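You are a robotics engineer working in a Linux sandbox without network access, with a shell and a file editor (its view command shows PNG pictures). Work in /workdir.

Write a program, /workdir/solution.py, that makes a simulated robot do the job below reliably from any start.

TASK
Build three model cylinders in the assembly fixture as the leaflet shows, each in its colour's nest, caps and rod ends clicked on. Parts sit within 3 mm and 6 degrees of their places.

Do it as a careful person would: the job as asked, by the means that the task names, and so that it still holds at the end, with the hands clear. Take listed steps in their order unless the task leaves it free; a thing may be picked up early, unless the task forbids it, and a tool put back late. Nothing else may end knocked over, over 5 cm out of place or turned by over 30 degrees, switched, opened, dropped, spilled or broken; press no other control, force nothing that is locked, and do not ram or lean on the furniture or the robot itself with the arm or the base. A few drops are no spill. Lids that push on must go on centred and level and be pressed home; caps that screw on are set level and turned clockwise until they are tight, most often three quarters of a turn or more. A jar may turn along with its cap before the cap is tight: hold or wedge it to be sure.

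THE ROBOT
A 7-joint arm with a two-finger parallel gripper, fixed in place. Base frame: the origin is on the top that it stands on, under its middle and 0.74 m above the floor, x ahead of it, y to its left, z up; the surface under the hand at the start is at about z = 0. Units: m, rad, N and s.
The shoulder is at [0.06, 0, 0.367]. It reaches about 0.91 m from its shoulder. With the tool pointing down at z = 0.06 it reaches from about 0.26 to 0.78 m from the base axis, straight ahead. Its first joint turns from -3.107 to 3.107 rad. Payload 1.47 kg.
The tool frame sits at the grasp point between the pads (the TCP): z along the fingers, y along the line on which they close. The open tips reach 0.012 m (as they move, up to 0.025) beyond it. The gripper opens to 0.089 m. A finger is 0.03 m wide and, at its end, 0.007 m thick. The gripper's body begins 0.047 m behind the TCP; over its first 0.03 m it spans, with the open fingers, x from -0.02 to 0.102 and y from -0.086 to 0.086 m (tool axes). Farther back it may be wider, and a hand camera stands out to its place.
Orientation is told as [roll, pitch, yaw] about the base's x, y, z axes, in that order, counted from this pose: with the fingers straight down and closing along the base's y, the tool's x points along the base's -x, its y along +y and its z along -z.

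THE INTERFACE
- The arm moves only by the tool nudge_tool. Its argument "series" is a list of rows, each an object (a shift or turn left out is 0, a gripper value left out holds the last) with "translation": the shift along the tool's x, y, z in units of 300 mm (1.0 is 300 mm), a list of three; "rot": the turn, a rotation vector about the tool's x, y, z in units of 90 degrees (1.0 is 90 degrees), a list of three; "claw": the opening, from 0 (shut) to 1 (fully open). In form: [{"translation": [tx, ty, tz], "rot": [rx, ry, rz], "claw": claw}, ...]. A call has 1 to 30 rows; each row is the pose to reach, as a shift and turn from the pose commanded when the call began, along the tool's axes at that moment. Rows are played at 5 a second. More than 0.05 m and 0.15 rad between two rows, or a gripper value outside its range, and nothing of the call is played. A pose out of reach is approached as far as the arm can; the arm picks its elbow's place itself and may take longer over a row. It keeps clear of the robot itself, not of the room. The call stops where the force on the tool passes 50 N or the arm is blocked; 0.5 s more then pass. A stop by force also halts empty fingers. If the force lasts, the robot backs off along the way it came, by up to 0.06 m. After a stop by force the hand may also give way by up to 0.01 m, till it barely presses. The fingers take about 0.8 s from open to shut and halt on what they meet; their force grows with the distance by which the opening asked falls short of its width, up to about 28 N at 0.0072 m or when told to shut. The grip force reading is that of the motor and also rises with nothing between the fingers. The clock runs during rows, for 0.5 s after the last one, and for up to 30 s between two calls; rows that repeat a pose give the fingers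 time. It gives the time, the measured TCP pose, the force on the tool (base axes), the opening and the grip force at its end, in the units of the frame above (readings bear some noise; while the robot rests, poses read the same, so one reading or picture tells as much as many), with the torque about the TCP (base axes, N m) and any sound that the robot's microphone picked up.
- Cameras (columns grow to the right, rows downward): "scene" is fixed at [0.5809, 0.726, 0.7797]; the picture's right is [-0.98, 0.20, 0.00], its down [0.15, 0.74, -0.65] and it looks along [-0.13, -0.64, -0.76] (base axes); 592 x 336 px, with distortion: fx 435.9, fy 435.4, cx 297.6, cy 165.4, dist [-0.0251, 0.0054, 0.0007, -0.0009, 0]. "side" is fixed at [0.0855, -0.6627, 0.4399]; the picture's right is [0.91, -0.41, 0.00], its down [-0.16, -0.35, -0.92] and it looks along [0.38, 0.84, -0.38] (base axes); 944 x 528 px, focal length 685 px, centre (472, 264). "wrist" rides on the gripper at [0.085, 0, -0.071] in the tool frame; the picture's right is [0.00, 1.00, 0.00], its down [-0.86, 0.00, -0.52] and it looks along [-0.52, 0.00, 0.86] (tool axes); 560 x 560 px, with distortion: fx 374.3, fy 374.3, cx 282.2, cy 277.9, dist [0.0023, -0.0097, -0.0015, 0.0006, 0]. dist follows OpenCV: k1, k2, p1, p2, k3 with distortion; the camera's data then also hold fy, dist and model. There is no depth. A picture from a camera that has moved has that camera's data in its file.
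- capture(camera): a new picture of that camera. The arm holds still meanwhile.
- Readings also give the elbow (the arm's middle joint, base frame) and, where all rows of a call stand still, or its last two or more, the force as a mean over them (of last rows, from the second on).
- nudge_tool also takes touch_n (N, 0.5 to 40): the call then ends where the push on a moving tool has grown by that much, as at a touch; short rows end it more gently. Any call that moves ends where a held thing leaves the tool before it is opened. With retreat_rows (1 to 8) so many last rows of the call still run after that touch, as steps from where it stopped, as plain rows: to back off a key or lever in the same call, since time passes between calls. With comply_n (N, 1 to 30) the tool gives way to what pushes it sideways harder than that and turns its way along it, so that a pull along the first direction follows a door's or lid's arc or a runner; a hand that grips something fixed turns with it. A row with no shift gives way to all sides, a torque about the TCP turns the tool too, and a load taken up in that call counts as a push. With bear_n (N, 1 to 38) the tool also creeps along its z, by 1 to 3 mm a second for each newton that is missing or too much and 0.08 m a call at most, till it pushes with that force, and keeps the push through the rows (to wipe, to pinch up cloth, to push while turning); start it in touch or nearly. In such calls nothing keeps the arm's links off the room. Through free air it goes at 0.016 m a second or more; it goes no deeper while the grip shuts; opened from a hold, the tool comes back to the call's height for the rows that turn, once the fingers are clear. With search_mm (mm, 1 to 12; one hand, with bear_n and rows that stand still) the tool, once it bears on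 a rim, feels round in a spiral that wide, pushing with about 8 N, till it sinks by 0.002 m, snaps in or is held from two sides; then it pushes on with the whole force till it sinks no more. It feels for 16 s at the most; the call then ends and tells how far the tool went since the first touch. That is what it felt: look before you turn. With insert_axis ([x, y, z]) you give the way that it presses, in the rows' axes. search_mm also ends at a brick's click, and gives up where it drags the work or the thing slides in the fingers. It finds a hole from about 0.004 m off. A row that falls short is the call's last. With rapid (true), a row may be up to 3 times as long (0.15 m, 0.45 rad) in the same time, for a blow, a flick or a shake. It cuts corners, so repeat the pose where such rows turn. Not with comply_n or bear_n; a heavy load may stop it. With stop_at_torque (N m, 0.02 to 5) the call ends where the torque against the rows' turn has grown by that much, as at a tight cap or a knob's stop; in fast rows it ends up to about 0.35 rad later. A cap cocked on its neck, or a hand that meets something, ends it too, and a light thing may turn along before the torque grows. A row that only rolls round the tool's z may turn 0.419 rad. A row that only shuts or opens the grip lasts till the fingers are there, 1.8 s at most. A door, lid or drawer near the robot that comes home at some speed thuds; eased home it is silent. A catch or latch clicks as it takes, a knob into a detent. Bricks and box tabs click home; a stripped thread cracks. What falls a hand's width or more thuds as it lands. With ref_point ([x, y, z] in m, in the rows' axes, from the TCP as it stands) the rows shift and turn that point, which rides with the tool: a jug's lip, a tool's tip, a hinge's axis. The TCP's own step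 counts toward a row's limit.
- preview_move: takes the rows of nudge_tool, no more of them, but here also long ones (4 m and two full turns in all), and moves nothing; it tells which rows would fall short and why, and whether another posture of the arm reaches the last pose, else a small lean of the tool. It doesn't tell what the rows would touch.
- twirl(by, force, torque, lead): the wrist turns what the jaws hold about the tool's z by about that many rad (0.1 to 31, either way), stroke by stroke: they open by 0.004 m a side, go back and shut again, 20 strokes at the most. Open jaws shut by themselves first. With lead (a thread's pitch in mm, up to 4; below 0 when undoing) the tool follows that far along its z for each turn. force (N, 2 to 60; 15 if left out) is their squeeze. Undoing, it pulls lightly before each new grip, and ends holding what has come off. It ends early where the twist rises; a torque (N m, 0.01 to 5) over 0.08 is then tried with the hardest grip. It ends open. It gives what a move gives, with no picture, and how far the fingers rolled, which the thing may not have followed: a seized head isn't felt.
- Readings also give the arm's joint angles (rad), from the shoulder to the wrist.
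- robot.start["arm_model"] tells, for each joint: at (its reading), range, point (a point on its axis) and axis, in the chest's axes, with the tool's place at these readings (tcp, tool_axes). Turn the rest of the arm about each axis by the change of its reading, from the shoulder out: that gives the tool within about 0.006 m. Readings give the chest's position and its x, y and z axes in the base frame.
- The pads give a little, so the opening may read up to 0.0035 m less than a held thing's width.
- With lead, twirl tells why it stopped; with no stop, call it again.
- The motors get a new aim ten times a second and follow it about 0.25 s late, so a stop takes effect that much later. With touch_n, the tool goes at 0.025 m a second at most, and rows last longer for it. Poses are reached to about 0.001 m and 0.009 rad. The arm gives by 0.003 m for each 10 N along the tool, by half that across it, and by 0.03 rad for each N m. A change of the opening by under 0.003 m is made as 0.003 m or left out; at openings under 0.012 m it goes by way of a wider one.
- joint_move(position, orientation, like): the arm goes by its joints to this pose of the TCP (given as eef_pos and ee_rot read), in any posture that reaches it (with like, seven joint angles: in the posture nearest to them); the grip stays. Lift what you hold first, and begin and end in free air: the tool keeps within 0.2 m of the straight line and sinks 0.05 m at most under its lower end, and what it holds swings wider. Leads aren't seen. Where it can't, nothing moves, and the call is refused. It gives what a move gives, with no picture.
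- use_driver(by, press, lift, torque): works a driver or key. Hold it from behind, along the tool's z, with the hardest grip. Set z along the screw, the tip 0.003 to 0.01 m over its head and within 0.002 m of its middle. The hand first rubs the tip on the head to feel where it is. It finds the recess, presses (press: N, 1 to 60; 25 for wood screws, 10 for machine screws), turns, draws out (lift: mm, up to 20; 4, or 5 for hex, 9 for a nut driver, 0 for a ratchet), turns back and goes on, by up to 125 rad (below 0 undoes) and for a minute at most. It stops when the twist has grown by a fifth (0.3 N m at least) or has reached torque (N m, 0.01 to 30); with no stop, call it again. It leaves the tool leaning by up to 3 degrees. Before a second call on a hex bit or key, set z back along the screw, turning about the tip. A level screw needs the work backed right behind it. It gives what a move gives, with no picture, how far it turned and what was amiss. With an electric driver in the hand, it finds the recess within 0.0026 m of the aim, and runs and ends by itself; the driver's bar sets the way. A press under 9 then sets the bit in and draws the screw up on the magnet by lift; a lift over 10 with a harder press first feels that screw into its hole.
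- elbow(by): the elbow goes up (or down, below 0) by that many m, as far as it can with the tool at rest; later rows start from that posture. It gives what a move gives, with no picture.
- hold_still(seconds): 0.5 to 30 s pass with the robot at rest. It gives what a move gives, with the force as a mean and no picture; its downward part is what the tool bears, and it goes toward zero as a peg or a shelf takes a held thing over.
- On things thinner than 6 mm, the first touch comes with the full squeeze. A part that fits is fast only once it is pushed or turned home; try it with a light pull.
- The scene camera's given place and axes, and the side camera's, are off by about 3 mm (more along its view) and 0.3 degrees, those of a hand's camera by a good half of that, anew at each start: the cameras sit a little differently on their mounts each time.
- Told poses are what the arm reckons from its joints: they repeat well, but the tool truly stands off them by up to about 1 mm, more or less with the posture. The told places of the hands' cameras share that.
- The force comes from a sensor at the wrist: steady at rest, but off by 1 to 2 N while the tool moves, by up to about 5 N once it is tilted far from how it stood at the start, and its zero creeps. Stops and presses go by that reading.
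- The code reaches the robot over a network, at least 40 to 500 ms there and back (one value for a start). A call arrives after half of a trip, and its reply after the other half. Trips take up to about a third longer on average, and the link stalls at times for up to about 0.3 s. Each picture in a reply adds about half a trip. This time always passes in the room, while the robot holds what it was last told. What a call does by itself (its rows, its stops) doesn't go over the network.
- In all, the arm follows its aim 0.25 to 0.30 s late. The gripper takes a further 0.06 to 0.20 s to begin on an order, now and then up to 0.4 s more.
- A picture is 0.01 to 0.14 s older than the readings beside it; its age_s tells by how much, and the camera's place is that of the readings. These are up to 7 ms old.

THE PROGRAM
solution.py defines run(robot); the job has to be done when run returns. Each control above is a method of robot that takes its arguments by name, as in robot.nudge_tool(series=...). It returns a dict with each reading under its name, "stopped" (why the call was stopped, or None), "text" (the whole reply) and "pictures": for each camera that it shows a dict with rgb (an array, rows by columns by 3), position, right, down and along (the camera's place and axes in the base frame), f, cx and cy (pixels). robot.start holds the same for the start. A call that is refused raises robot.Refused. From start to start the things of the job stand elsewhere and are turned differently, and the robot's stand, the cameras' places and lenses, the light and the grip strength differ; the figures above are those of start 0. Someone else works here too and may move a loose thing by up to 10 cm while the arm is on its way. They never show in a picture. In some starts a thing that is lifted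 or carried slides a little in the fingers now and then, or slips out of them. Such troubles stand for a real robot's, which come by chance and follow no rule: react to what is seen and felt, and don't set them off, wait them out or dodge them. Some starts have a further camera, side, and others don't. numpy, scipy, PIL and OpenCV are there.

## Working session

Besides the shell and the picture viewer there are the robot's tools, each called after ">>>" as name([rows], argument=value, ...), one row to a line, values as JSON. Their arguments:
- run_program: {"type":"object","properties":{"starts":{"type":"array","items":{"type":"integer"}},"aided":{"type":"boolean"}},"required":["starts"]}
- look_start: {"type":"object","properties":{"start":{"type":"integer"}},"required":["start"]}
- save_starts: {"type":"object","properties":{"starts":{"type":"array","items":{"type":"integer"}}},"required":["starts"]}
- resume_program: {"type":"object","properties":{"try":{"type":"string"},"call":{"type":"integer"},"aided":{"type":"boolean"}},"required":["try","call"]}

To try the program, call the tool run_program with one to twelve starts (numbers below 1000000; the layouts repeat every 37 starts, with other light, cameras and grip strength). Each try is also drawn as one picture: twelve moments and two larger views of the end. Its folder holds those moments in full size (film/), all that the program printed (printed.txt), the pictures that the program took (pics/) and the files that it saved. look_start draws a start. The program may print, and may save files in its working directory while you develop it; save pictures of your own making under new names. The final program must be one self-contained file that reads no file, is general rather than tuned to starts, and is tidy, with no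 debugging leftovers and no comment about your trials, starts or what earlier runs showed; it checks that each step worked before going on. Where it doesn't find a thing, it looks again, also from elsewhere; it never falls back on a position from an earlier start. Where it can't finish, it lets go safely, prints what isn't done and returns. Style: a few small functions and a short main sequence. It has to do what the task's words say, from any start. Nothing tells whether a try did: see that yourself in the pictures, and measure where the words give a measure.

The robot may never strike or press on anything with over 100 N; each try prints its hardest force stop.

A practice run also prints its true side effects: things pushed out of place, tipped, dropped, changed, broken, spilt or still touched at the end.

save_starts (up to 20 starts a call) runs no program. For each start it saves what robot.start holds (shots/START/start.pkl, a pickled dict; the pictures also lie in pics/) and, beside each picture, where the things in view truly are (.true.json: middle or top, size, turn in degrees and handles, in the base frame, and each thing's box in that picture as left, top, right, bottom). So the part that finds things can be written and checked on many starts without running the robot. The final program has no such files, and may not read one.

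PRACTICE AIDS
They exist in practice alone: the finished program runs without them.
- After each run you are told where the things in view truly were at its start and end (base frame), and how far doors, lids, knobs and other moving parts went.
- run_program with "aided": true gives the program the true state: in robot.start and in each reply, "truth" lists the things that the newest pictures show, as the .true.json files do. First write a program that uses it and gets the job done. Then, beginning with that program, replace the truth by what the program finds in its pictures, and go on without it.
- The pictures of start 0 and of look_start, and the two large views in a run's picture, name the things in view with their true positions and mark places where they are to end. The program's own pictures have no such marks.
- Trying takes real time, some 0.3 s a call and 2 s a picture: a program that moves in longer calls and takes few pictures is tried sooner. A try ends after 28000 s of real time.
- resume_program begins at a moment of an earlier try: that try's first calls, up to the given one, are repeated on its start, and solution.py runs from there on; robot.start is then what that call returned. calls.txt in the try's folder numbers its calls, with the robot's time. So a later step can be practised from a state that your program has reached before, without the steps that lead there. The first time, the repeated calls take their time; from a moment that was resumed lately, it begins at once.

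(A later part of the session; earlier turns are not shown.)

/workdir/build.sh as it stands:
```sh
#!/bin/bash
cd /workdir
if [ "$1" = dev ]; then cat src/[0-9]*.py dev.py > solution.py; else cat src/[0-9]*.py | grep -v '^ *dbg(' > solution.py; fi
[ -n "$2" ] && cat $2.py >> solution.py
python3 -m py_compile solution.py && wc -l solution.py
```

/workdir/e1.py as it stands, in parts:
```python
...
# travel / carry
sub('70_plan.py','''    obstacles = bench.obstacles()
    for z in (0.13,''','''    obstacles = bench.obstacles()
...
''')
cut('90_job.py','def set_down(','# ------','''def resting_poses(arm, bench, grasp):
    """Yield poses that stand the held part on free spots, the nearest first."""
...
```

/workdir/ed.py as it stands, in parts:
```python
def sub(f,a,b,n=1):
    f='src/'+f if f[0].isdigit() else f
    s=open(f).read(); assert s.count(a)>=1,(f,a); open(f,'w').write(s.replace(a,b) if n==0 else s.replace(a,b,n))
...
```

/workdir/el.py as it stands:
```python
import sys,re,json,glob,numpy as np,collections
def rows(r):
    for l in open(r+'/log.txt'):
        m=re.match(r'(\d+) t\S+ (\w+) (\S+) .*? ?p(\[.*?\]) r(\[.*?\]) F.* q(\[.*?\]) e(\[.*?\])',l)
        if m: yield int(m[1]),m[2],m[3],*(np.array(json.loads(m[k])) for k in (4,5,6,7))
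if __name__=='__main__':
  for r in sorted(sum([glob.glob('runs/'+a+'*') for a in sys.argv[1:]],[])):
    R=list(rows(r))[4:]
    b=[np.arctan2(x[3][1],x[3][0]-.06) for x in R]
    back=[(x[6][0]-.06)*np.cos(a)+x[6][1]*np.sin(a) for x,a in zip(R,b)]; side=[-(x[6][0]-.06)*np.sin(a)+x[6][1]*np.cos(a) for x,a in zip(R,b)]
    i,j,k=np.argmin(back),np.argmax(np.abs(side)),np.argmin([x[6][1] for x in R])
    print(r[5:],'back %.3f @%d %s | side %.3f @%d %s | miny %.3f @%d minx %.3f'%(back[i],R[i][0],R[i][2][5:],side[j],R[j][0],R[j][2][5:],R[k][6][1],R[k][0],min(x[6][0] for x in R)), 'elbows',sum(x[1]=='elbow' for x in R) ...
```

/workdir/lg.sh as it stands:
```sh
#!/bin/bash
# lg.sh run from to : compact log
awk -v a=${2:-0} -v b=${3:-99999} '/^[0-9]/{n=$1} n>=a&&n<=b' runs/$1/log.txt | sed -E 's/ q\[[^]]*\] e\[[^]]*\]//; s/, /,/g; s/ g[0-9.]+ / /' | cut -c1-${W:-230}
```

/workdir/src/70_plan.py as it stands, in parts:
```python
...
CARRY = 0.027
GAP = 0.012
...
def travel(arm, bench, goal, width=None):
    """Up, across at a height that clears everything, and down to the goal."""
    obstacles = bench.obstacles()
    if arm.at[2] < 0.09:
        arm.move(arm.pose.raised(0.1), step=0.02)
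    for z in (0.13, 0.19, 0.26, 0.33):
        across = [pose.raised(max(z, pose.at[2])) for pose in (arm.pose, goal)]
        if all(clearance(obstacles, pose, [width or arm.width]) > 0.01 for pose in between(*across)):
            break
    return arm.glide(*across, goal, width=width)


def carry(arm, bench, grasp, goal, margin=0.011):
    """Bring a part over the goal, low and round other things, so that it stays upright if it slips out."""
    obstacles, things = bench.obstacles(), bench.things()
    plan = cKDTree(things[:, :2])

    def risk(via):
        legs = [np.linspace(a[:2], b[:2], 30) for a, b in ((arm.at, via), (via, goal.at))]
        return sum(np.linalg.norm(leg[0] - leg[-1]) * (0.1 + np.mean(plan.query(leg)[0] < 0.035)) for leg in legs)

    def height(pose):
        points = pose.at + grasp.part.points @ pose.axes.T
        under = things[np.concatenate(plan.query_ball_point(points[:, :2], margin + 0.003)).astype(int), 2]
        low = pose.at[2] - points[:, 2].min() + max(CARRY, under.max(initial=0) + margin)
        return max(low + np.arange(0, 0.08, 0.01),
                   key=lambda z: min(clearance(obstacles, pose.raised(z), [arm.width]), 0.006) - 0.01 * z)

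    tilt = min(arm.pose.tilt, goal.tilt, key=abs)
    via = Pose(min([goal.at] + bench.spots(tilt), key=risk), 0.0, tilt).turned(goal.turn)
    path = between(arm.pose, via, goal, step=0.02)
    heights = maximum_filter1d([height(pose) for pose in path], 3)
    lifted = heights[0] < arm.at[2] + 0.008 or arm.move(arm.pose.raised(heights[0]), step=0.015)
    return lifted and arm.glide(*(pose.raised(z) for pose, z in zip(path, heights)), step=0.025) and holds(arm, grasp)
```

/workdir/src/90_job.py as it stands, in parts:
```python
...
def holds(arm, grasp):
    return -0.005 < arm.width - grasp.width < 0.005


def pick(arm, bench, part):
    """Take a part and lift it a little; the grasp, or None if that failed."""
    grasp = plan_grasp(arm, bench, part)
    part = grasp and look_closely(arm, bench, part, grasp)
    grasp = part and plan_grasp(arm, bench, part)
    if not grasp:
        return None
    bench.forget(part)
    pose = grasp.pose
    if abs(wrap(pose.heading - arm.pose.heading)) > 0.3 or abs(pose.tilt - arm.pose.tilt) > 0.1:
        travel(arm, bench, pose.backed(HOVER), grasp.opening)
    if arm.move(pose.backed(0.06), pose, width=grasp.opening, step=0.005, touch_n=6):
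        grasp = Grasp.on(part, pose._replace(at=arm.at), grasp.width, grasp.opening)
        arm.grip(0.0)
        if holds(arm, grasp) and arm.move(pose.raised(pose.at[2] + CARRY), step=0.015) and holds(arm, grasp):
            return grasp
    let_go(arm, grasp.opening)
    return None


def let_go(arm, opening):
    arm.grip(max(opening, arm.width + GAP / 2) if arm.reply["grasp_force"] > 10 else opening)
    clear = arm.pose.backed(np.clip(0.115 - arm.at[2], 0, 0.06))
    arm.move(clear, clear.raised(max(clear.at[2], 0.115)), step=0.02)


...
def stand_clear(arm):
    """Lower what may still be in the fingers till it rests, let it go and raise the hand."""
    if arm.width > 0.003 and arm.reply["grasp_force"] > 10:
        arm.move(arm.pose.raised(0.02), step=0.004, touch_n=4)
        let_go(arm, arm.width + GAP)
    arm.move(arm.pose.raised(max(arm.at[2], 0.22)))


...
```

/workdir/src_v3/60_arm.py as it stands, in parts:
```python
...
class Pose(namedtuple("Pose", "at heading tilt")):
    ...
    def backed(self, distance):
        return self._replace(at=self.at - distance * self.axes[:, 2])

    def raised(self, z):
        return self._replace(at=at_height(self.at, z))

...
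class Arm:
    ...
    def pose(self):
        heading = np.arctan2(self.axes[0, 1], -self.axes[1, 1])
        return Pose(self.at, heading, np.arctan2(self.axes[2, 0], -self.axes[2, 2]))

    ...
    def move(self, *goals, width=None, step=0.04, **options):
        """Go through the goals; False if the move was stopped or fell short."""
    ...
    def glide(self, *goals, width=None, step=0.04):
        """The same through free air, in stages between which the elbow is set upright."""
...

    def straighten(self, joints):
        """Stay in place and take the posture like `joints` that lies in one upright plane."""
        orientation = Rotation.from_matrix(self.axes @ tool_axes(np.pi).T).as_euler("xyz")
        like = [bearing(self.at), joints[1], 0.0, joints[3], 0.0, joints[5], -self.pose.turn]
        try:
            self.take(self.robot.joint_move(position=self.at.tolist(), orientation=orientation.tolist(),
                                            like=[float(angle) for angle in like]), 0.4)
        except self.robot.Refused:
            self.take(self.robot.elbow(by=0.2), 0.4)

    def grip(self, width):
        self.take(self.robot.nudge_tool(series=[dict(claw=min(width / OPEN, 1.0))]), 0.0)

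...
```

```bash
cd /workdir; for s in 2 12; do grep -E "^## (CAL|OFFSET|lowered|seated)|search_mm|left the tool" runs/028_start$s/log.txt | sed -E 's/ q\[[^]]*\] e\[[^]]*\]//; s/, /,/g; s/ r\[[^]]*\]//; s/nudge bear<insert<bring \{[^}]*\}//' | cut -c1-210; done
```

```text
## CAL [0.44959355831743547,0.17712158023855454,3.140833211360177] [-0.001064,0.000418,-0.000393,-0.000496,-0.004406,0.003136] 0.9315999746322632
## OFFSET red housing [-0.0018,-0.0001,0.0]
## lowered red housing -0.0002 [1.3019,-0.2553]
## seated red housing [-0.7129,-0.108,0.0] True 0.9245 False
## OFFSET black housing [0.0017,-0.0006,0.0]
## lowered black housing 0.0067 [-0.3055,0.1487]
62 t108.6 nudge bear<insert<insert {'bear_n': 8,'search_mm': 3} p[0.4492,0.1769,0.0433] F[0.3,0.0,0.4] w0.0396 g28.1 ['the tool went since the first touch: [-0.0018,-0.0006,-0.0059]','stopped in row 8: it sank 
## lowered black housing 0.0003 [-2.1055,0.1487]
## seated black housing [-0.7246,-0.1361,0.0] True 0.8806 False
## OFFSET silver housing [0.0011,0.0014,0.0]
## lowered silver housing 0.0061 [-0.905,-0.5881]
77 t143.4 nudge bear<insert<insert {'bear_n': 8,'search_mm': 3} p[0.3744,0.1763,0.0442] F[-0.1,0.0,-0.2] w0.04 g27.8 ['the tool went since the first touch: [-0.0007,-0.0016,0.0006]','stopped in row 8: it sank a
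## lowered silver housing 0.0013 [-1.305,-2.2881]
## seated silver housing [-0.8291,-0.3485,0.0] True 0.8365 False
## OFFSET large piston [0.0019,-0.0006,0.0]
## lowered large piston 0.0011 [-0.3882,0.3695]
## seated large piston [1.1107,0.0019,0.0] True 0.7905 False
## seated large piston [0.6448,-0.3642,0.0] True 0.7609 False
## OFFSET small piston [-0.0008,0.0019,0.0]
## lowered small piston 0.0001 [0.3621,-0.258]
## seated small piston [-0.7925,1.8591,0.0] True 0.8255 False
## seated small piston [-1.2812,1.4281,0.0] True 0.8182 False
## OFFSET large piston [-0.0018,0.0009,0.0]
## lowered large piston 0.0209 [-0.0224,0.6969]
129 t250.8 nudge bear<insert<insert {'bear_n': 8,'search_mm': 3} p[0.376,0.1766,0.0659] F[-2.6,0.3,9.2] w0.01 g28.4 ['the tool went since the first touch: [0.0023,-0.0014,-0.0006]']
## lowered large piston -0.0002 [3.1776,-1.4031]
## seated large piston [1.0619,0.1661,0.0] True 0.7665 False
## seated large piston [0.9601,-0.1071,0.0] True 0.739 False
## OFFSET spring [0.0014,-0.0027,0.0]
## lowered spring -0.0001 [0.1063,-0.0617]
## seated spring [1.2835,-2.4433,0.0] True 0.7775 False
## OFFSET spring [-0.0025,0.0016,0.0]
## lowered spring -0.0007 [0.1291,-0.2279]
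## seated spring [0.7298,0.421,0.0] True 0.6667 False
## OFFSET spring [-0.0029,-0.0009,0.0]
## lowered spring 0.027 [0.7635,-0.1348]
199 t393.4 nudge bear<insert<insert {'bear_n': 8,'search_mm': 3} p[0.373,0.1759,0.0585] F[-0.2,0.0,1.2] w0.0168 g27.8 ['the tool went since the first touch: [-0.0002,-0.0003,-0.0291]','stopped in row 8: it sank
## lowered spring -0.0025 [1.2635,-0.4348]
## seated spring [0.4829,-1.737,0.0] True 0.6935 False
## OFFSET cap [0.0018,0.0003,0.0]
## lowered cap 0.0277 [0.8335,0.4597]
215 t438.7 nudge bear<insert<insert {'bear_n': 8,'search_mm': 3} p[0.5225,0.1763,0.0608] F[5.0,1.5,6.8] w0.0392 g27.0 ['the tool went since the first touch: [-0.0033,-0.0011,0.0002]']
## lowered cap 0.0009 [-3.8665,-0.9403]
## seated cap [-0.7724,-0.7956,0.0] True 0.8897 False
## OFFSET cap [0.0,-0.0018,0.0]
## lowered cap 0.0295 [0.7708,0.5847]
234 t474.3 nudge bear<insert<insert {'bear_n': 8,'search_mm': 3} p[0.4494,0.1768,0.0618] F[-0.7,0.2,1.3] w0.0396 g27.9 ['the tool went since the first touch: [-0.0016,0.0001,-0.0267]','stopped in row 8: it sank
## lowered cap 0.0018 [-0.2292,1.1847]
## seated cap [-0.3022,-1.3587,0.0] True 0.8776 True
## OFFSET cap [-0.0017,-0.0004,0.0]
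## lowered cap 0.0012 [0.2558,0.3084]
## seated cap [-1.4065,-0.8671,0.0] True 0.8869 False
## OFFSET rod end [-0.0009,0.0016,0.0]
## lowered rod end 0.005 [1.3694,0.2365]
290 t575.7 nudge bear<insert<insert {'bear_n': 8,'search_mm': 3} p[0.525,0.1779,0.079] F[-1.2,-0.1,1.9] w0.0176 g27.9 ['the tool went since the first touch: [-0.001,-0.0008,-0.0064]','stopped in row 8: it sank 
## lowered rod end -0.0016 [1.2694,-0.5635]
## seated rod end [0.3485,0.8852,0.0] True 0.8774 False
## OFFSET rod end [0.0004,-0.0017,0.0]
## lowered rod end 0.0068 [0.3804,0.1503]
335 t659.8 nudge bear<insert<insert {'bear_n': 8,'search_mm': 3} p[0.451,0.176,0.081] F[-1.2,0.5,1.8] w0.018 g27.6 ['the tool went since the first touch: [-0.0006,0.0,-0.0061]','stopped in row 8: it sank and be
## lowered rod end 0.0005 [0.9804,0.6503]
## seated rod end [0.7927,-1.4257,0.0] True 0.8955 False
## OFFSET rod end [-0.0006,0.0017,0.0]
## lowered rod end 0.0093 [0.6952,-0.2074]
355 t695.0 nudge bear<insert<insert {'bear_n': 8,'search_mm': 3} p[0.3743,0.1789,0.0821] F[-1.0,0.4,1.9] w0.018 g27.8 ['the tool went since the first touch: [-0.0009,-0.0002,-0.0073]','heard: snap','stopped in 
## lowered rod end 0.0016 [0.2952,-0.0074]
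## seated rod end [-0.282,0.6735,0.0] True 0.847 True
## CAL [0.4052565422476959,0.019822007310219502,3.9245287578514003] [0.000417,0.000105,-0.000169,0.000563,0.002201,-0.001371] 0.9200999736785889
## OFFSET red housing [-0.0018,-0.0001,0.0]
## lowered red housing 0.0002 [1.0296,-0.1482]
## seated red housing [-0.7719,-0.0297,0.0] True 0.8365 False
## OFFSET black housing [0.0017,-0.0006,0.0]
## lowered black housing 0.0061 [-0.0457,-0.1879]
67 t124.9 nudge bear<insert<insert {'bear_n': 8,'search_mm': 3} p[0.4066,0.0188,0.0431] F[-0.2,0.3,0.4] w0.04 g27.6 ['the tool went since the first touch: [-0.0002,-0.0002,-0.0054]','stopped in row 8: it sank a
## lowered black housing 0.0002 [-0.4457,-0.3879]
## seated black housing [0.7547,0.0888,0.0] True 0.7664 False
## OFFSET silver housing [0.0011,0.0014,0.0]
## lowered silver housing 0.0068 [0.9933,-0.233]
84 t162.4 nudge bear<insert<insert {'bear_n': 8,'search_mm': 3} p[0.3522,-0.0341,0.0424] F[0.5,-0.2,1.4] w0.0392 g27.9 ['the tool went since the first touch: [-0.002,-0.0019,-0.0069]','stopped in row 8: it sank
## lowered silver housing -0.0003 [-1.1067,-2.333]
## seated silver housing [-0.1716,-0.4112,0.0] True 0.8278 False
## OFFSET large piston [0.0019,-0.0006,0.0]
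## lowered large piston 0.0 [-0.4471,0.1485]
## seated large piston [0.996,-0.0261,0.0] True 0.7635 False
## seated large piston [-1.0647,-0.3378,0.0] True 0.5407 False
## OFFSET small piston [-0.0008,0.0019,0.0]
134 t269.1 nudge move<carry<insert  p[0.3254,0.1793,0.0785] F[0.0,0.5,-0.3] w0.0 g23.0 ['stopped in row 8: the held thing left the tool; the commanded pose is now the measured one']
## OFFSET small piston [-0.0,0.0,0.0]
## lowered small piston -0.0003 [-0.2525,0.1744]
## seated small piston [0.0903,0.7571,0.0] True 0.7197 False
## seated small piston [0.343,1.2334,0.0] True 0.7137 False
## OFFSET large piston [0.0009,-0.0018,0.0]
## lowered large piston 0.0002 [-0.351,0.5732]
## seated large piston [0.636,-0.7417,0.0] True 0.679 False
## seated large piston [0.4396,-0.6292,0.0] True 0.6123 False
## OFFSET spring [-0.0025,0.0016,0.0]
## lowered spring 0.0263 [0.6513,0.004]
192 t409.4 nudge bear<insert<insert {'bear_n': 8,'search_mm': 3} p[0.455,0.0759,0.0592] F[0.4,-3.6,9.0] w0.0167 g28.4 ['the tool went since the first touch: [-0.0017,0.0018,0.0001]']
## lowered spring -0.0021 [-0.9487,1.604]
## seated spring [-0.6531,0.5783,0.0] True 0.7805 False
## OFFSET spring [-0.0029,-0.0009,0.0]
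## lowered spring 0.0257 [0.4185,-0.4252]
208 t458.6 nudge bear<insert<insert {'bear_n': 8,'search_mm': 3} p[0.4027,0.0216,0.0591] F[-4.8,-2.2,9.9] w0.0167 g27.9 ['the tool went since the first touch: [-0.0003,0.0028,0.0]']
## lowered spring -0.0018 [0.3185,2.6748]
## seated spring [-1.5915,1.5378,0.0] True 0.7798 False
## OFFSET spring [0.003,0.0005,0.0]
## lowered spring 0.0263 [0.5993,0.0163]
224 t506.2 nudge bear<insert<insert {'bear_n': 8,'search_mm': 3} p[0.3557,-0.0327,0.0863] F[0.8,0.1,8.3] w0.0173 g27.8 ['the tool went since the first touch: [-0.0009,0.0001,-0.0004]']
## lowered spring 0.0252 [0.5993,-0.0837]
## OFFSET spring [0.0,-0.0,0.0]
## lowered spring -0.0004 [0.0446,-0.4571]
## seated spring [-0.2101,0.2618,0.0] True 0.8709 False
## OFFSET cap [-0.0017,-0.0004,0.0]
## lowered cap 0.0014 [0.3921,0.4379]
## seated cap [-1.4856,0.6116,0.0] True 0.8866 True
## OFFSET cap [-0.0009,0.0016,0.0]
## lowered cap 0.0013 [0.6994,-0.3943]
## seated cap [-0.2941,1.6411,0.0] True 0.8686 False
## OFFSET cap [0.0004,-0.0017,0.0]
## lowered cap 0.0284 [0.4862,0.2233]
301 t673.9 nudge bear<insert<insert {'bear_n': 8,'search_mm': 3} p[0.3517,-0.0338,0.0606] F[-0.3,0.4,1.3] w0.0396 g28.0 ['the tool went since the first touch: [-0.0021,0.0009,-0.0267]','stopped in row 8: it san
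## lowered cap 0.0007 [-0.7138,0.9233]
## seated cap [-0.1844,-0.5037,0.0] True 0.891 False
## OFFSET rod end [-0.0006,0.0017,0.0]
## lowered rod end 0.0084 [0.6719,0.1717]
320 t723.3 nudge bear<insert<insert {'bear_n': 8,'search_mm': 3} p[0.4593,0.073,0.0882] F[0.1,1.6,7.5] w0.0176 g28.1 ['the tool went since the first touch: [0.0004,-0.0017,-0.0002]']
## lowered rod end 0.0078 [1.4719,-1.4283]
## OFFSET rod end [-0.0,0.0,0.0]
## lowered rod end 0.0069 [0.5233,-0.1682]
343 t777.8 nudge bear<insert<insert {'bear_n': 8,'search_mm': 3} p[0.4593,0.0726,0.0812] F[-0.5,0.4,1.6] w0.0176 g27.6 ['the tool went since the first touch: [-0.0002,-0.0002,-0.0059]','stopped in row 8: it san
## lowered rod end 0.0005 [1.0233,-0.2682]
## seated rod end [0.964,0.3284,0.0] True 0.8075 True
## OFFSET rod end [0.0012,0.0013,0.0]
## lowered rod end 0.008 [0.5272,-0.4472]
365 t818.3 nudge bear<insert<insert {'bear_n': 8,'search_mm': 3} p[0.4066,0.0204,0.0813] F[-0.2,0.2,1.5] w0.0176 g28.5 ['the tool went since the first touch: [-0.001,-0.0003,-0.0066]','stopped in row 8: it sank
## lowered rod end 0.0008 [0.1272,-0.7472]
## seated rod end [0.8307,1.309,0.0] True 0.7802 True
## OFFSET rod end [-0.0015,0.001,0.0]
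## lowered rod end 0.0074 [1.0789,0.3523]
385 t856.1 nudge bear<insert<insert {'bear_n': 8,'search_mm': 3} p[0.3525,-0.0318,0.0809] F[-0.4,0.0,1.9] w0.018 g27.9 ['the tool went since the first touch: [0.0013,0.0006,-0.0053]','stopped in row 8: it sank 
## lowered rod end 0.0005 [1.8789,0.2523]
## seated rod end [0.1396,1.6254,0.0] True 0.763 True
```

View /workdir/runs/028_start12/film.png

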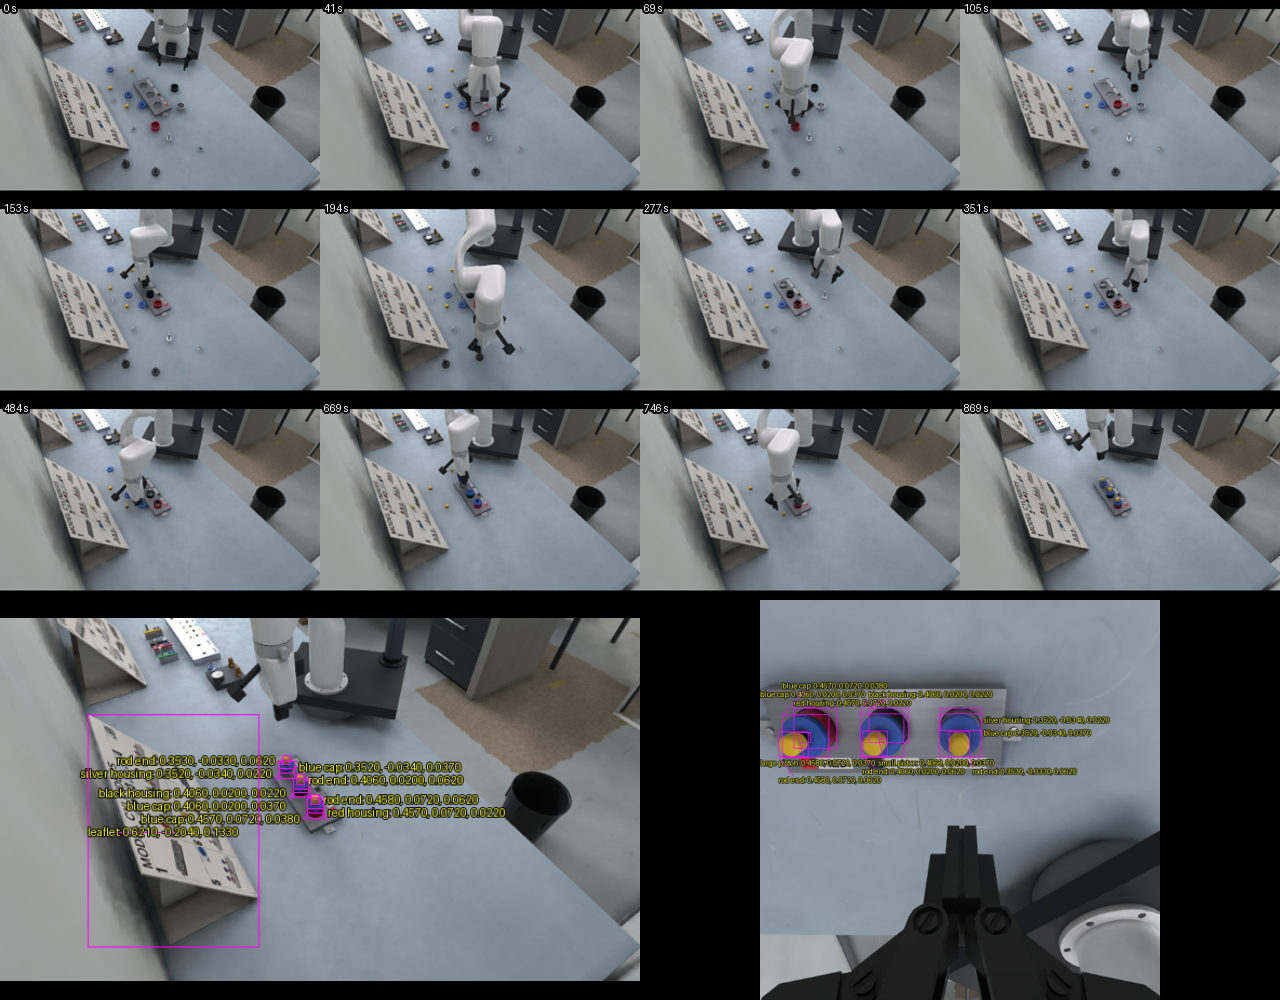

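```bash
cd /workdir; grep -E "heard|^## (seated|OFFSET) (cap|rod)" runs/028_start12/log.txt | sed -E 's/ q\[[^]]*\] e\[[^]]*\]//; s/, /,/g; s/ r\[[^]]*\]//' | cut -c1-250; python3 el.py 028
```

```text
## OFFSET cap [-0.0017,-0.0004,0.0]
263 t597.4 nudge grip<let_go<insert  p[0.4566,0.0729,0.06] F[-0.2,0.6,-0.3] w0.0517 g0.1 ['heard: snap']
## seated cap [-1.4856,0.6116,0.0] True 0.8866 True
## OFFSET cap [-0.0009,0.0016,0.0]
## seated cap [-0.2941,1.6411,0.0] True 0.8686 False
288 t644.1 nudge bear<click_on<build_in {'bear_n': 26,'comply_n': 2} p[0.405,0.0204,0.0671] F[-2.2,-0.5,25.7] w0.0223 g2.7 ['heard: snap']
## OFFSET cap [0.0004,-0.0017,0.0]
## seated cap [-0.1844,-0.5037,0.0] True 0.891 False
308 t684.5 nudge bear<click_on<build_in {'bear_n': 26,'comply_n': 2} p[0.3525,-0.0326,0.067] F[-2.5,-0.2,27.1] w0.0223 g2.3 ['heard: snap']
## OFFSET rod end [-0.0006,0.0017,0.0]
## OFFSET rod end [-0.0,0.0,0.0]
344 t779.1 nudge grip<let_go<insert  p[0.4594,0.0727,0.08] F[-0.2,0.5,-0.5] w0.0295 g0.0 ['heard: snap']
## seated rod end [0.964,0.3284,0.0] True 0.8075 True
## OFFSET rod end [0.0012,0.0013,0.0]
366 t819.6 nudge grip<let_go<insert  p[0.4066,0.0204,0.0812] F[0.0,0.3,-0.5] w0.0295 g0.2 ['heard: snap']
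## seated rod end [0.8307,1.309,0.0] True 0.7802 True
## OFFSET rod end [-0.0015,0.001,0.0]
386 t857.2 nudge grip<let_go<insert  p[0.3525,-0.0318,0.0808] F[-0.1,0.2,-0.5] w0.0301 g0.0 ['heard: snap']
## seated rod end [0.1396,1.6254,0.0] True 0.763 True
028_start12 back -0.080 @394 stand_clear<run | side 0.080 @361 carry<insert | miny -0.122 @257 minx -0.027 elbows 0
028_start2 back -0.081 @302 travel<look_closely | side 0.199 @311 carry<set_down | miny -0.043 @302 minx -0.036 elbows 0
```

```bash
cd /workdir; cat t28.py; python3 t28.py 028_start2 | awk '$1>=298 && $1<=322' | cut -c1-220; W=200 ./lg.sh 028_start2 300 316
```

```text
from el import *
from off import wrap,bearing,span,flat,Rotation,tool_axes
for n,c,who,p,rot,q,e in rows('runs/'+sys.argv[1]):
    A=Rotation.from_euler('xyz',rot).as_matrix()@tool_axes(np.pi); h=np.arctan2(A[0,1],-A[1,1]); t=np.arctan2(A[2,0],-A[2,2]); b=bearing(p); e=e-[.06,0,0]
    print(n,c,'span %.3f b %.2f z %.3f turn %.2f tilt %.2f | out %.3f side %.3f'%(span(p),b,p[2],wrap(h-b),t,e@flat(b),e@flat(b+np.pi/2)),q[[2,4,5,6]].round(2))
298 nudge span 0.493 b 0.36 z 0.127 turn 1.20 tilt -0.00 | out 0.164 side -0.018 [ 0.16 -0.1   0.61 -1.14]
301 nudge span 0.492 b 0.36 z 0.130 turn -0.16 tilt -0.00 | out 0.161 side 0.009 [-0.08  0.05  0.6   0.13]
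302 nudge span 0.175 b 0.41 z 0.150 turn -0.40 tilt -0.30 | out -0.081 side -0.012 [-0.17  0.02  0.85  0.28]
304 nudge span 0.152 b 0.44 z 0.102 turn -0.44 tilt -0.30 | out -0.030 side -0.011 [-0.18  0.08  0.59  0.24]
308 nudge span 0.132 b 0.52 z 0.030 turn -0.53 tilt -0.30 | out 0.124 side 0.011 [ 0.08  1.04  0.19 -0.39]
309 nudge span 0.132 b 0.52 z 0.030 turn -0.53 tilt -0.30 | out 0.125 side 0.011 [ 0.08  1.04  0.19 -0.39]
310 nudge span 0.133 b 0.52 z 0.057 turn -0.53 tilt -0.30 | out 0.043 side 0.151 [-1.32  1.3   0.71 -0.5 ]
311 nudge span 0.288 b 0.28 z 0.057 turn 0.00 tilt -0.30 | out 0.110 side 0.199 [-1.11  1.02  0.9  -0.73]
312 joint span 0.288 b 0.28 z 0.058 turn 0.00 tilt -0.30 | out 0.134 side 0.040 [-0.37  0.25  0.54 -0.18]
313 nudge span 0.288 b 0.28 z 0.030 turn -0.00 tilt -0.30 | out 0.161 side 0.046 [-0.3   0.33  0.47 -0.23]
314 nudge span 0.288 b 0.28 z 0.030 turn -0.00 tilt -0.30 | out 0.161 side 0.046 [-0.3   0.33  0.47 -0.23]
315 nudge span 0.306 b 0.28 z 0.115 turn -0.00 tilt -0.30 | out 0.090 side 0.019 [-0.44  0.09  0.74 -0.06]
316 nudge span 0.272 b 0.17 z 0.130 turn -0.72 tilt -0.00 | out -0.006 side -0.020 [-0.34 -0.17  0.39  0.84]
317 nudge span 0.272 b 0.17 z 0.120 turn -1.80 tilt -0.00 | out 0.010 side -0.007 [-0.14 -0.06  0.34  1.83]
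319 nudge span 0.291 b 0.23 z 0.130 turn -0.90 tilt -0.00 | out 0.014 side -0.008 [-0.22 -0.08  0.39  0.96]
320 nudge span 0.311 b 0.28 z 0.120 turn -0.00 tilt 0.00 | out 0.044 side -0.004 [-0.28 -0.02  0.35  0.02]
322 nudge span 0.291 b 0.33 z 0.130 turn 0.90 tilt 0.00 | out 0.013 side -0.019 [-0.45 -0.17  0.39 -0.79]
300 preview_move #68 reaches<is_reachable<plan_grasp  every row is in reach
## plan rod end [0.1674,0.066,0.0] 0.8243 (array([0.1748,0.066 ,0.0305]),np.float64(-0.55),-0.3) -0.0002
301 t589.8 nudge move<travel<look_closely  p[0.5203,0.1751,0.1296] r[0.005,-0.002,-2.943] F[-0.6,0.2,0.0] w0.03 
302 t593.0 nudge move<travel<look_closely  p[0.221,0.0694,0.1497] r[-0.002,-0.298,-3.137] F[-0.6,-0.2,-0.1] w0.03 
#T [["red housing",[0.525,0.177,0.022],0],["large piston",[0.525,0.177,0.037],0],["black housing",[0.45,0.176,0.022],0],["small piston",[0.449,0.176,0.037],0],["short spring",[0.45,0.177,0.025],0],["s
303 capture #69 look<look_closely<pick {'camera': 'wrist'} taken
304 t594.3 nudge move<look_closely<pick  p[0.1971,0.065,0.1019] r[-0.002,-0.3,-3.137] F[-0.8,0.0,0.1] w0.03 
#T [["red housing",[0.525,0.177,0.022],0],["large piston",[0.525,0.177,0.037],0],["black housing",[0.45,0.176,0.022],0],["small piston",[0.449,0.176,0.037],0],["short spring",[0.45,0.177,0.025],0],["s
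305 capture #70 look<look_closely<pick {'camera': 'wrist'} taken
306 preview_move #70 reaches<is_reachable<plan_grasp  every row is in reach
307 preview_move #70 reaches<is_reachable<plan_grasp  every row is in reach
## plan rod end [0.1672,0.0664,0.0] 0.8158 (array([0.1746,0.0664,0.0305]),np.float64(-0.56),-0.3) -0.0002
308 t599.6 nudge move<pick<bring {'touch_n': 6} p[0.1747,0.0663,0.0305] r[0.0,-0.298,3.138] F[-0.6,-0.1,0.3] w0.03 
309 t600.8 nudge grip<pick<bring  p[0.1747,0.0663,0.0305] r[0.0,-0.298,3.138] F[-0.6,-0.2,0.1] w0.018 
310 t603.3 nudge move<pick<bring  p[0.1753,0.0662,0.0573] r[0.002,-0.3,3.136] F[-0.5,0.1,-0.1] w0.018 
## rest [0.3367,0.0792,0.0305] -0.3
311 t606.3 nudge move<carry<set_down  p[0.3369,0.079,0.0573] r[0.003,-0.302,-2.862] F[-0.7,0.1,0.1] w0.018 
312 t608.1 joint straighten<carry<set_down {'position': [0.3367721633765281,0.0791303944267735,0.05740703115530073],'orientation': [0.0011999225121281931,-0.3007998002878809,-2.862347689093933],'like'
313 t611.1 nudge move<set_down<bring {'touch_n': 4} p[0.3371,0.0796,0.03] r[0.004,-0.298,-2.865] F[-0.7,-0.1,0.5] w0.018 ['stopped in row 11: the force on the tool changed by as much as was asked; the
314 t612.1 nudge grip<let_go<set_down  p[0.337,0.0796,0.03] r[0.004,-0.298,-2.865] F[-0.9,-0.1,0.3] w0.0296 
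315 t614.1 nudge move<let_go<set_down  p[0.3538,0.0843,0.1152] r[0.004,-0.298,-2.865] F[-1.0,0.2,-0.1] w0.03 
316 t616.9 nudge move<travel<look_round  p[0.3279,0.0471,0.1303] r[-0.003,0.0,2.595] F[-0.7,0.3,-0.4] w0.0888 
```

```bash
cd /workdir; python3 resume.py 028_start2 309 '
p0=arm.pose
def reset():
    arm.move(p0.backed(0.07),step=0.01); arm.straighten(arm.reply["joint angles"]); arm.straighten(arm.reply["joint angles"]); arm.move(p0,step=0.005,touch_n=6)
dbg("vertical slow")
for k in range(1,4): arm.move(p0.raised(p0.at[2]+0.009*k),step=0.005)
reset()
dbg("backed slow")
arm.move(p0.backed(0.028),step=0.005)
reset()
dbg("backed fast")
arm.move(p0.backed(0.028),step=0.015)
reset()
dbg("vertical fast")
arm.move(p0.raised(p0.at[2]+0.027),step=0.015)
reset()
dbg("outward and up slow")
arm.move(p0._replace(at=p0.at+0.02*flat(bearing(p0.at))+0.027*UP),step=0.005)
reset()
'
```

```text
1287 solution.py
```

>>> resume_program(try="028_start2", call=309)

```text
start 2: the program ran to its end; ended at 650 s after 31 calls; force stops 0; side effects: cy knob is still touched; picture: runs/029_start2/film.png
truly, at the start (base frame, m): red housing middle [0.422, 0.112, 0.013], turned -62.0 degrees; large piston middle [0.676, 0.336, 0.024], turned 13.0 degrees; short spring middle [0.832, 0.06, 0.006], turned -85.0 degrees; black housing middle [0.525, 0.087, 0.013], turned -155.0 degrees; small piston middle [0.608, 0.244, 0.024], turned -140.0 degrees; short spring middle [0.32, 0.307, 0.006], turned -162.0 degrees; silver housing middle [0.69, 0.093, 0.013], turned -62.0 degrees; large piston middle [0.544, 0.016, 0.024], turned -151.0 degrees; short spring middle [0.46, 0.032, 0.006], turned 29.0 degrees; blue cap middle [0.508, 0.257, 0.006], turned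 83.0 degrees; rod end middle [0.309, 0.093, 0.009], turned 2.0 degrees; blue cap middle [0.238, 0.127, 0.006], turned -26.0 degrees; rod end middle [0.251, 0.317, 0.009], turned -127.0 degrees; blue cap middle [0.381, 0.278, 0.006], turned -66.0 degrees; rod end middle [0.168, 0.066, 0.009], turned -21.0 degrees; leaflet middle [0.45, -0.136, 0.133], turned 180.0 degrees
truly, at the end (base frame, m): red housing middle [0.525, 0.177, 0.022], turned -59.0 degrees; large piston middle [0.525, 0.177, 0.037], turned 77.0 degrees; black housing middle [0.45, 0.176, 0.022], turned -73.0 degrees; small piston middle [0.449, 0.176, 0.037], turned -73.0 degrees; short spring middle [0.45, 0.177, 0.025], turned -125.0 degrees; silver housing middle [0.374, 0.177, 0.022], turned 23.0 degrees; large piston middle [0.374, 0.176, 0.037], turned -53.0 degrees; short spring middle [0.374, 0.176, 0.025], turned 115.0 degrees; blue cap middle [0.45, 0.176, 0.038], turned 99.0 degrees; rod end middle [0.525, 0.177, 0.061], turned 75.0 degrees; blue cap middle [0.374, 0.177, 0.037], turned 27.0 degrees; rod end middle [0.251, 0.317, 0.009], turned -127.0 degrees; blue cap middle [0.525, 0.177, 0.037], turned -14.0 degrees; rod end middle [0.167, 0.067, 0.009], turned -21.0 degrees; pressure gauge middle [-0.09, 0.168, 0.026], turned 180.0 degrees; brass silencer middle [-0.09, 0.238, 0.029], turned 180.0 degrees
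```

```bash
cd /workdir; python3 t28.py 029_start2 | cut -c1-220; grep '^##' runs/029_start2/log.txt; grep -o ' t[0-9.]* ' runs/029_start2/log.txt | tr -d '\n'
```

```text
1 nudge span 0.132 b 0.52 z 0.039 turn -0.52 tilt -0.30 | out 0.105 side 0.012 [ 0.01  0.91  0.22 -0.28]
2 nudge span 0.133 b 0.52 z 0.049 turn -0.52 tilt -0.30 | out 0.082 side 0.000 [ 0.12  0.67  0.24 -0.1 ]
3 nudge span 0.133 b 0.52 z 0.057 turn -0.53 tilt -0.30 | out 0.060 side 0.000 [ 0.07  0.55  0.29 -0.02]
4 nudge span 0.152 b 0.45 z 0.098 turn -0.46 tilt -0.30 | out -0.020 side 0.004 [0.04 0.22 0.57 0.17]
5 joint span 0.152 b 0.45 z 0.098 turn -0.45 tilt -0.30 | out -0.022 side -0.011 [-0.19  0.1   0.56  0.25]
6 joint span 0.152 b 0.45 z 0.098 turn -0.46 tilt -0.30 | out -0.022 side -0.011 [-0.19  0.1   0.56  0.25]
7 nudge span 0.133 b 0.53 z 0.031 turn -0.53 tilt -0.30 | out 0.125 side 0.012 [ 0.08  1.04  0.19 -0.39]
8 nudge span 0.139 b 0.49 z 0.057 turn -0.49 tilt -0.30 | out 0.064 side 0.003 [-0.18  0.53  0.3  -0.03]
9 nudge span 0.151 b 0.45 z 0.098 turn -0.46 tilt -0.30 | out -0.023 side -0.012 [-0.21  0.09  0.56  0.25]
10 joint span 0.151 b 0.45 z 0.098 turn -0.46 tilt -0.30 | out -0.023 side -0.012 [-0.21  0.09  0.56  0.25]
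11 joint span 0.151 b 0.45 z 0.098 turn -0.46 tilt -0.30 | out -0.023 side -0.012 [-0.21  0.09  0.56  0.25]
12 nudge span 0.133 b 0.52 z 0.031 turn -0.53 tilt -0.30 | out 0.124 side 0.014 [ 0.05  1.05  0.2  -0.39]
13 nudge span 0.139 b 0.49 z 0.057 turn -0.50 tilt -0.30 | out 0.063 side 0.004 [-0.21  0.54  0.3  -0.03]
14 nudge span 0.151 b 0.46 z 0.097 turn -0.46 tilt -0.30 | out -0.023 side -0.014 [-0.24  0.07  0.56  0.26]
15 joint span 0.151 b 0.46 z 0.097 turn -0.46 tilt -0.30 | out -0.023 side -0.014 [-0.24  0.07  0.56  0.26]
16 joint span 0.151 b 0.46 z 0.097 turn -0.46 tilt -0.30 | out -0.023 side -0.014 [-0.24  0.07  0.56  0.26]
17 nudge span 0.133 b 0.52 z 0.031 turn -0.53 tilt -0.30 | out 0.124 side 0.011 [ 0.08  1.03  0.19 -0.38]
18 nudge span 0.132 b 0.52 z 0.057 turn -0.53 tilt -0.30 | out 0.040 side 0.157 [-1.32  1.33  0.73 -0.51]
19 nudge span 0.150 b 0.46 z 0.098 turn -0.46 tilt -0.29 | out -0.027 side 0.184 [-1.74  1.1   0.97 -0.4 ]
20 elbow span 0.150 b 0.45 z 0.098 turn -0.46 tilt -0.30 | out -0.025 side 0.175 [-1.77  1.07  0.94 -0.39]
21 elbow span 0.150 b 0.45 z 0.098 turn -0.46 tilt -0.29 | out -0.025 side 0.175 [-1.77  1.07  0.94 -0.39]
22 nudge span 0.133 b 0.52 z 0.031 turn -0.52 tilt -0.30 | out 0.083 side 0.171 [-0.99  1.52  0.71 -0.65]
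23 nudge span 0.153 b 0.52 z 0.057 turn -0.53 tilt -0.29 | out 0.056 side 0.143 [-1.27  1.24  0.69 -0.46]
24 nudge span 0.151 b 0.46 z 0.097 turn -0.46 tilt -0.29 | out -0.022 side 0.164 [-1.79  1.04  0.9  -0.37]
25 elbow span 0.151 b 0.46 z 0.097 turn -0.46 tilt -0.29 | out -0.022 side 0.164 [-1.79  1.04  0.9  -0.37]
26 elbow span 0.151 b 0.46 z 0.097 turn -0.46 tilt -0.29 | out -0.022 side 0.164 [-1.79  1.04  0.9  -0.37]
27 nudge span 0.133 b 0.52 z 0.031 turn -0.52 tilt -0.30 | out 0.082 side 0.172 [-0.99  1.52  0.71 -0.65]
## CAL [0.44959355831743547, 0.17712158023855454, 3.140833211360177] [-0.001064, 0.000418, -0.000393, -0.000496, -0.004406, 0.003136] 1
## vertical slow
## backed slow
## backed fast
## vertical fast
## outward and up slow
 t602.0  t603.6  t604.8  t606.6  t607.7  t608.5  t612.3  t614.3  t616.1  t617.0  t617.8  t621.6  t622.8  t624.6  t625.4  t626.2  t629.9  t632.4  t634.2  t635.4  t636.6  t640.5  t642.7  t644.5  t645.5  t646.5  t650.1 
```

```bash
cd /workdir; cat > e2.py <<'EOF'
from ed import *
sub('60_arm.py','''    def straighten(self''','''    def rise(self, z):
        """Go straight up to this height; slowly if the fingers lean inward, where the wrist is nearly straight."""
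        return z < self.at[2] + 0.005 or self.move(self.pose.raised(z), step=0.005 if self.pose.tilt < -0.1 else 0.015)

    def straighten(self''')
sub('70_plan.py','''    if arm.at[2] < 0.09:
        arm.move(arm.pose.raised(0.1), step=0.02)
''','''    arm.rise(0.095)
''')
sub('70_plan.py','''    lifted = heights[0] < arm.at[2] + 0.008 or arm.move(arm.pose.raised(heights[0]), step=0.015)
    return lifted and arm.glide(*(pose.raised(z) for pose, z in zip(path, heights)), step=0.025) and holds(arm, grasp)
''','''    path = [pose.raised(z) for pose, z in zip(path, heights)]
    return arm.rise(heights[0]) and arm.glide(*path, step=0.025) and holds(arm, grasp)
''')
sub('90_job.py','arm.move(pose.raised(pose.at[2] + CARRY), step=0.015)','arm.rise(pose.at[2] + CARRY)')
sub('90_job.py','''    arm.grip(max(opening, arm.width + GAP / 2) if arm.reply["grasp_force"] > 10 else opening)
    clear = arm.pose.backed(np.clip(0.115 - arm.at[2], 0, 0.06))
    arm.move(clear, clear.raised(max(clear.at[2], 0.115)), step=0.02)
''','''    arm.grip(max(opening, arm.width + GAP / 2) if arm.reply["grasp_force"] > 10 else opening)
    arm.move(arm.pose.backed(np.clip(0.115 - arm.at[2], 0, 0.06)), step=0.015)
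    arm.rise(0.11)
''')
sub('90_job.py','''    arm.move(arm.pose.raised(max(arm.at[2], 0.22)))''','''    arm.rise(0.2)''')
EOF
python3 e2.py; ./build.sh dev
```

```text
1290 solution.py
```

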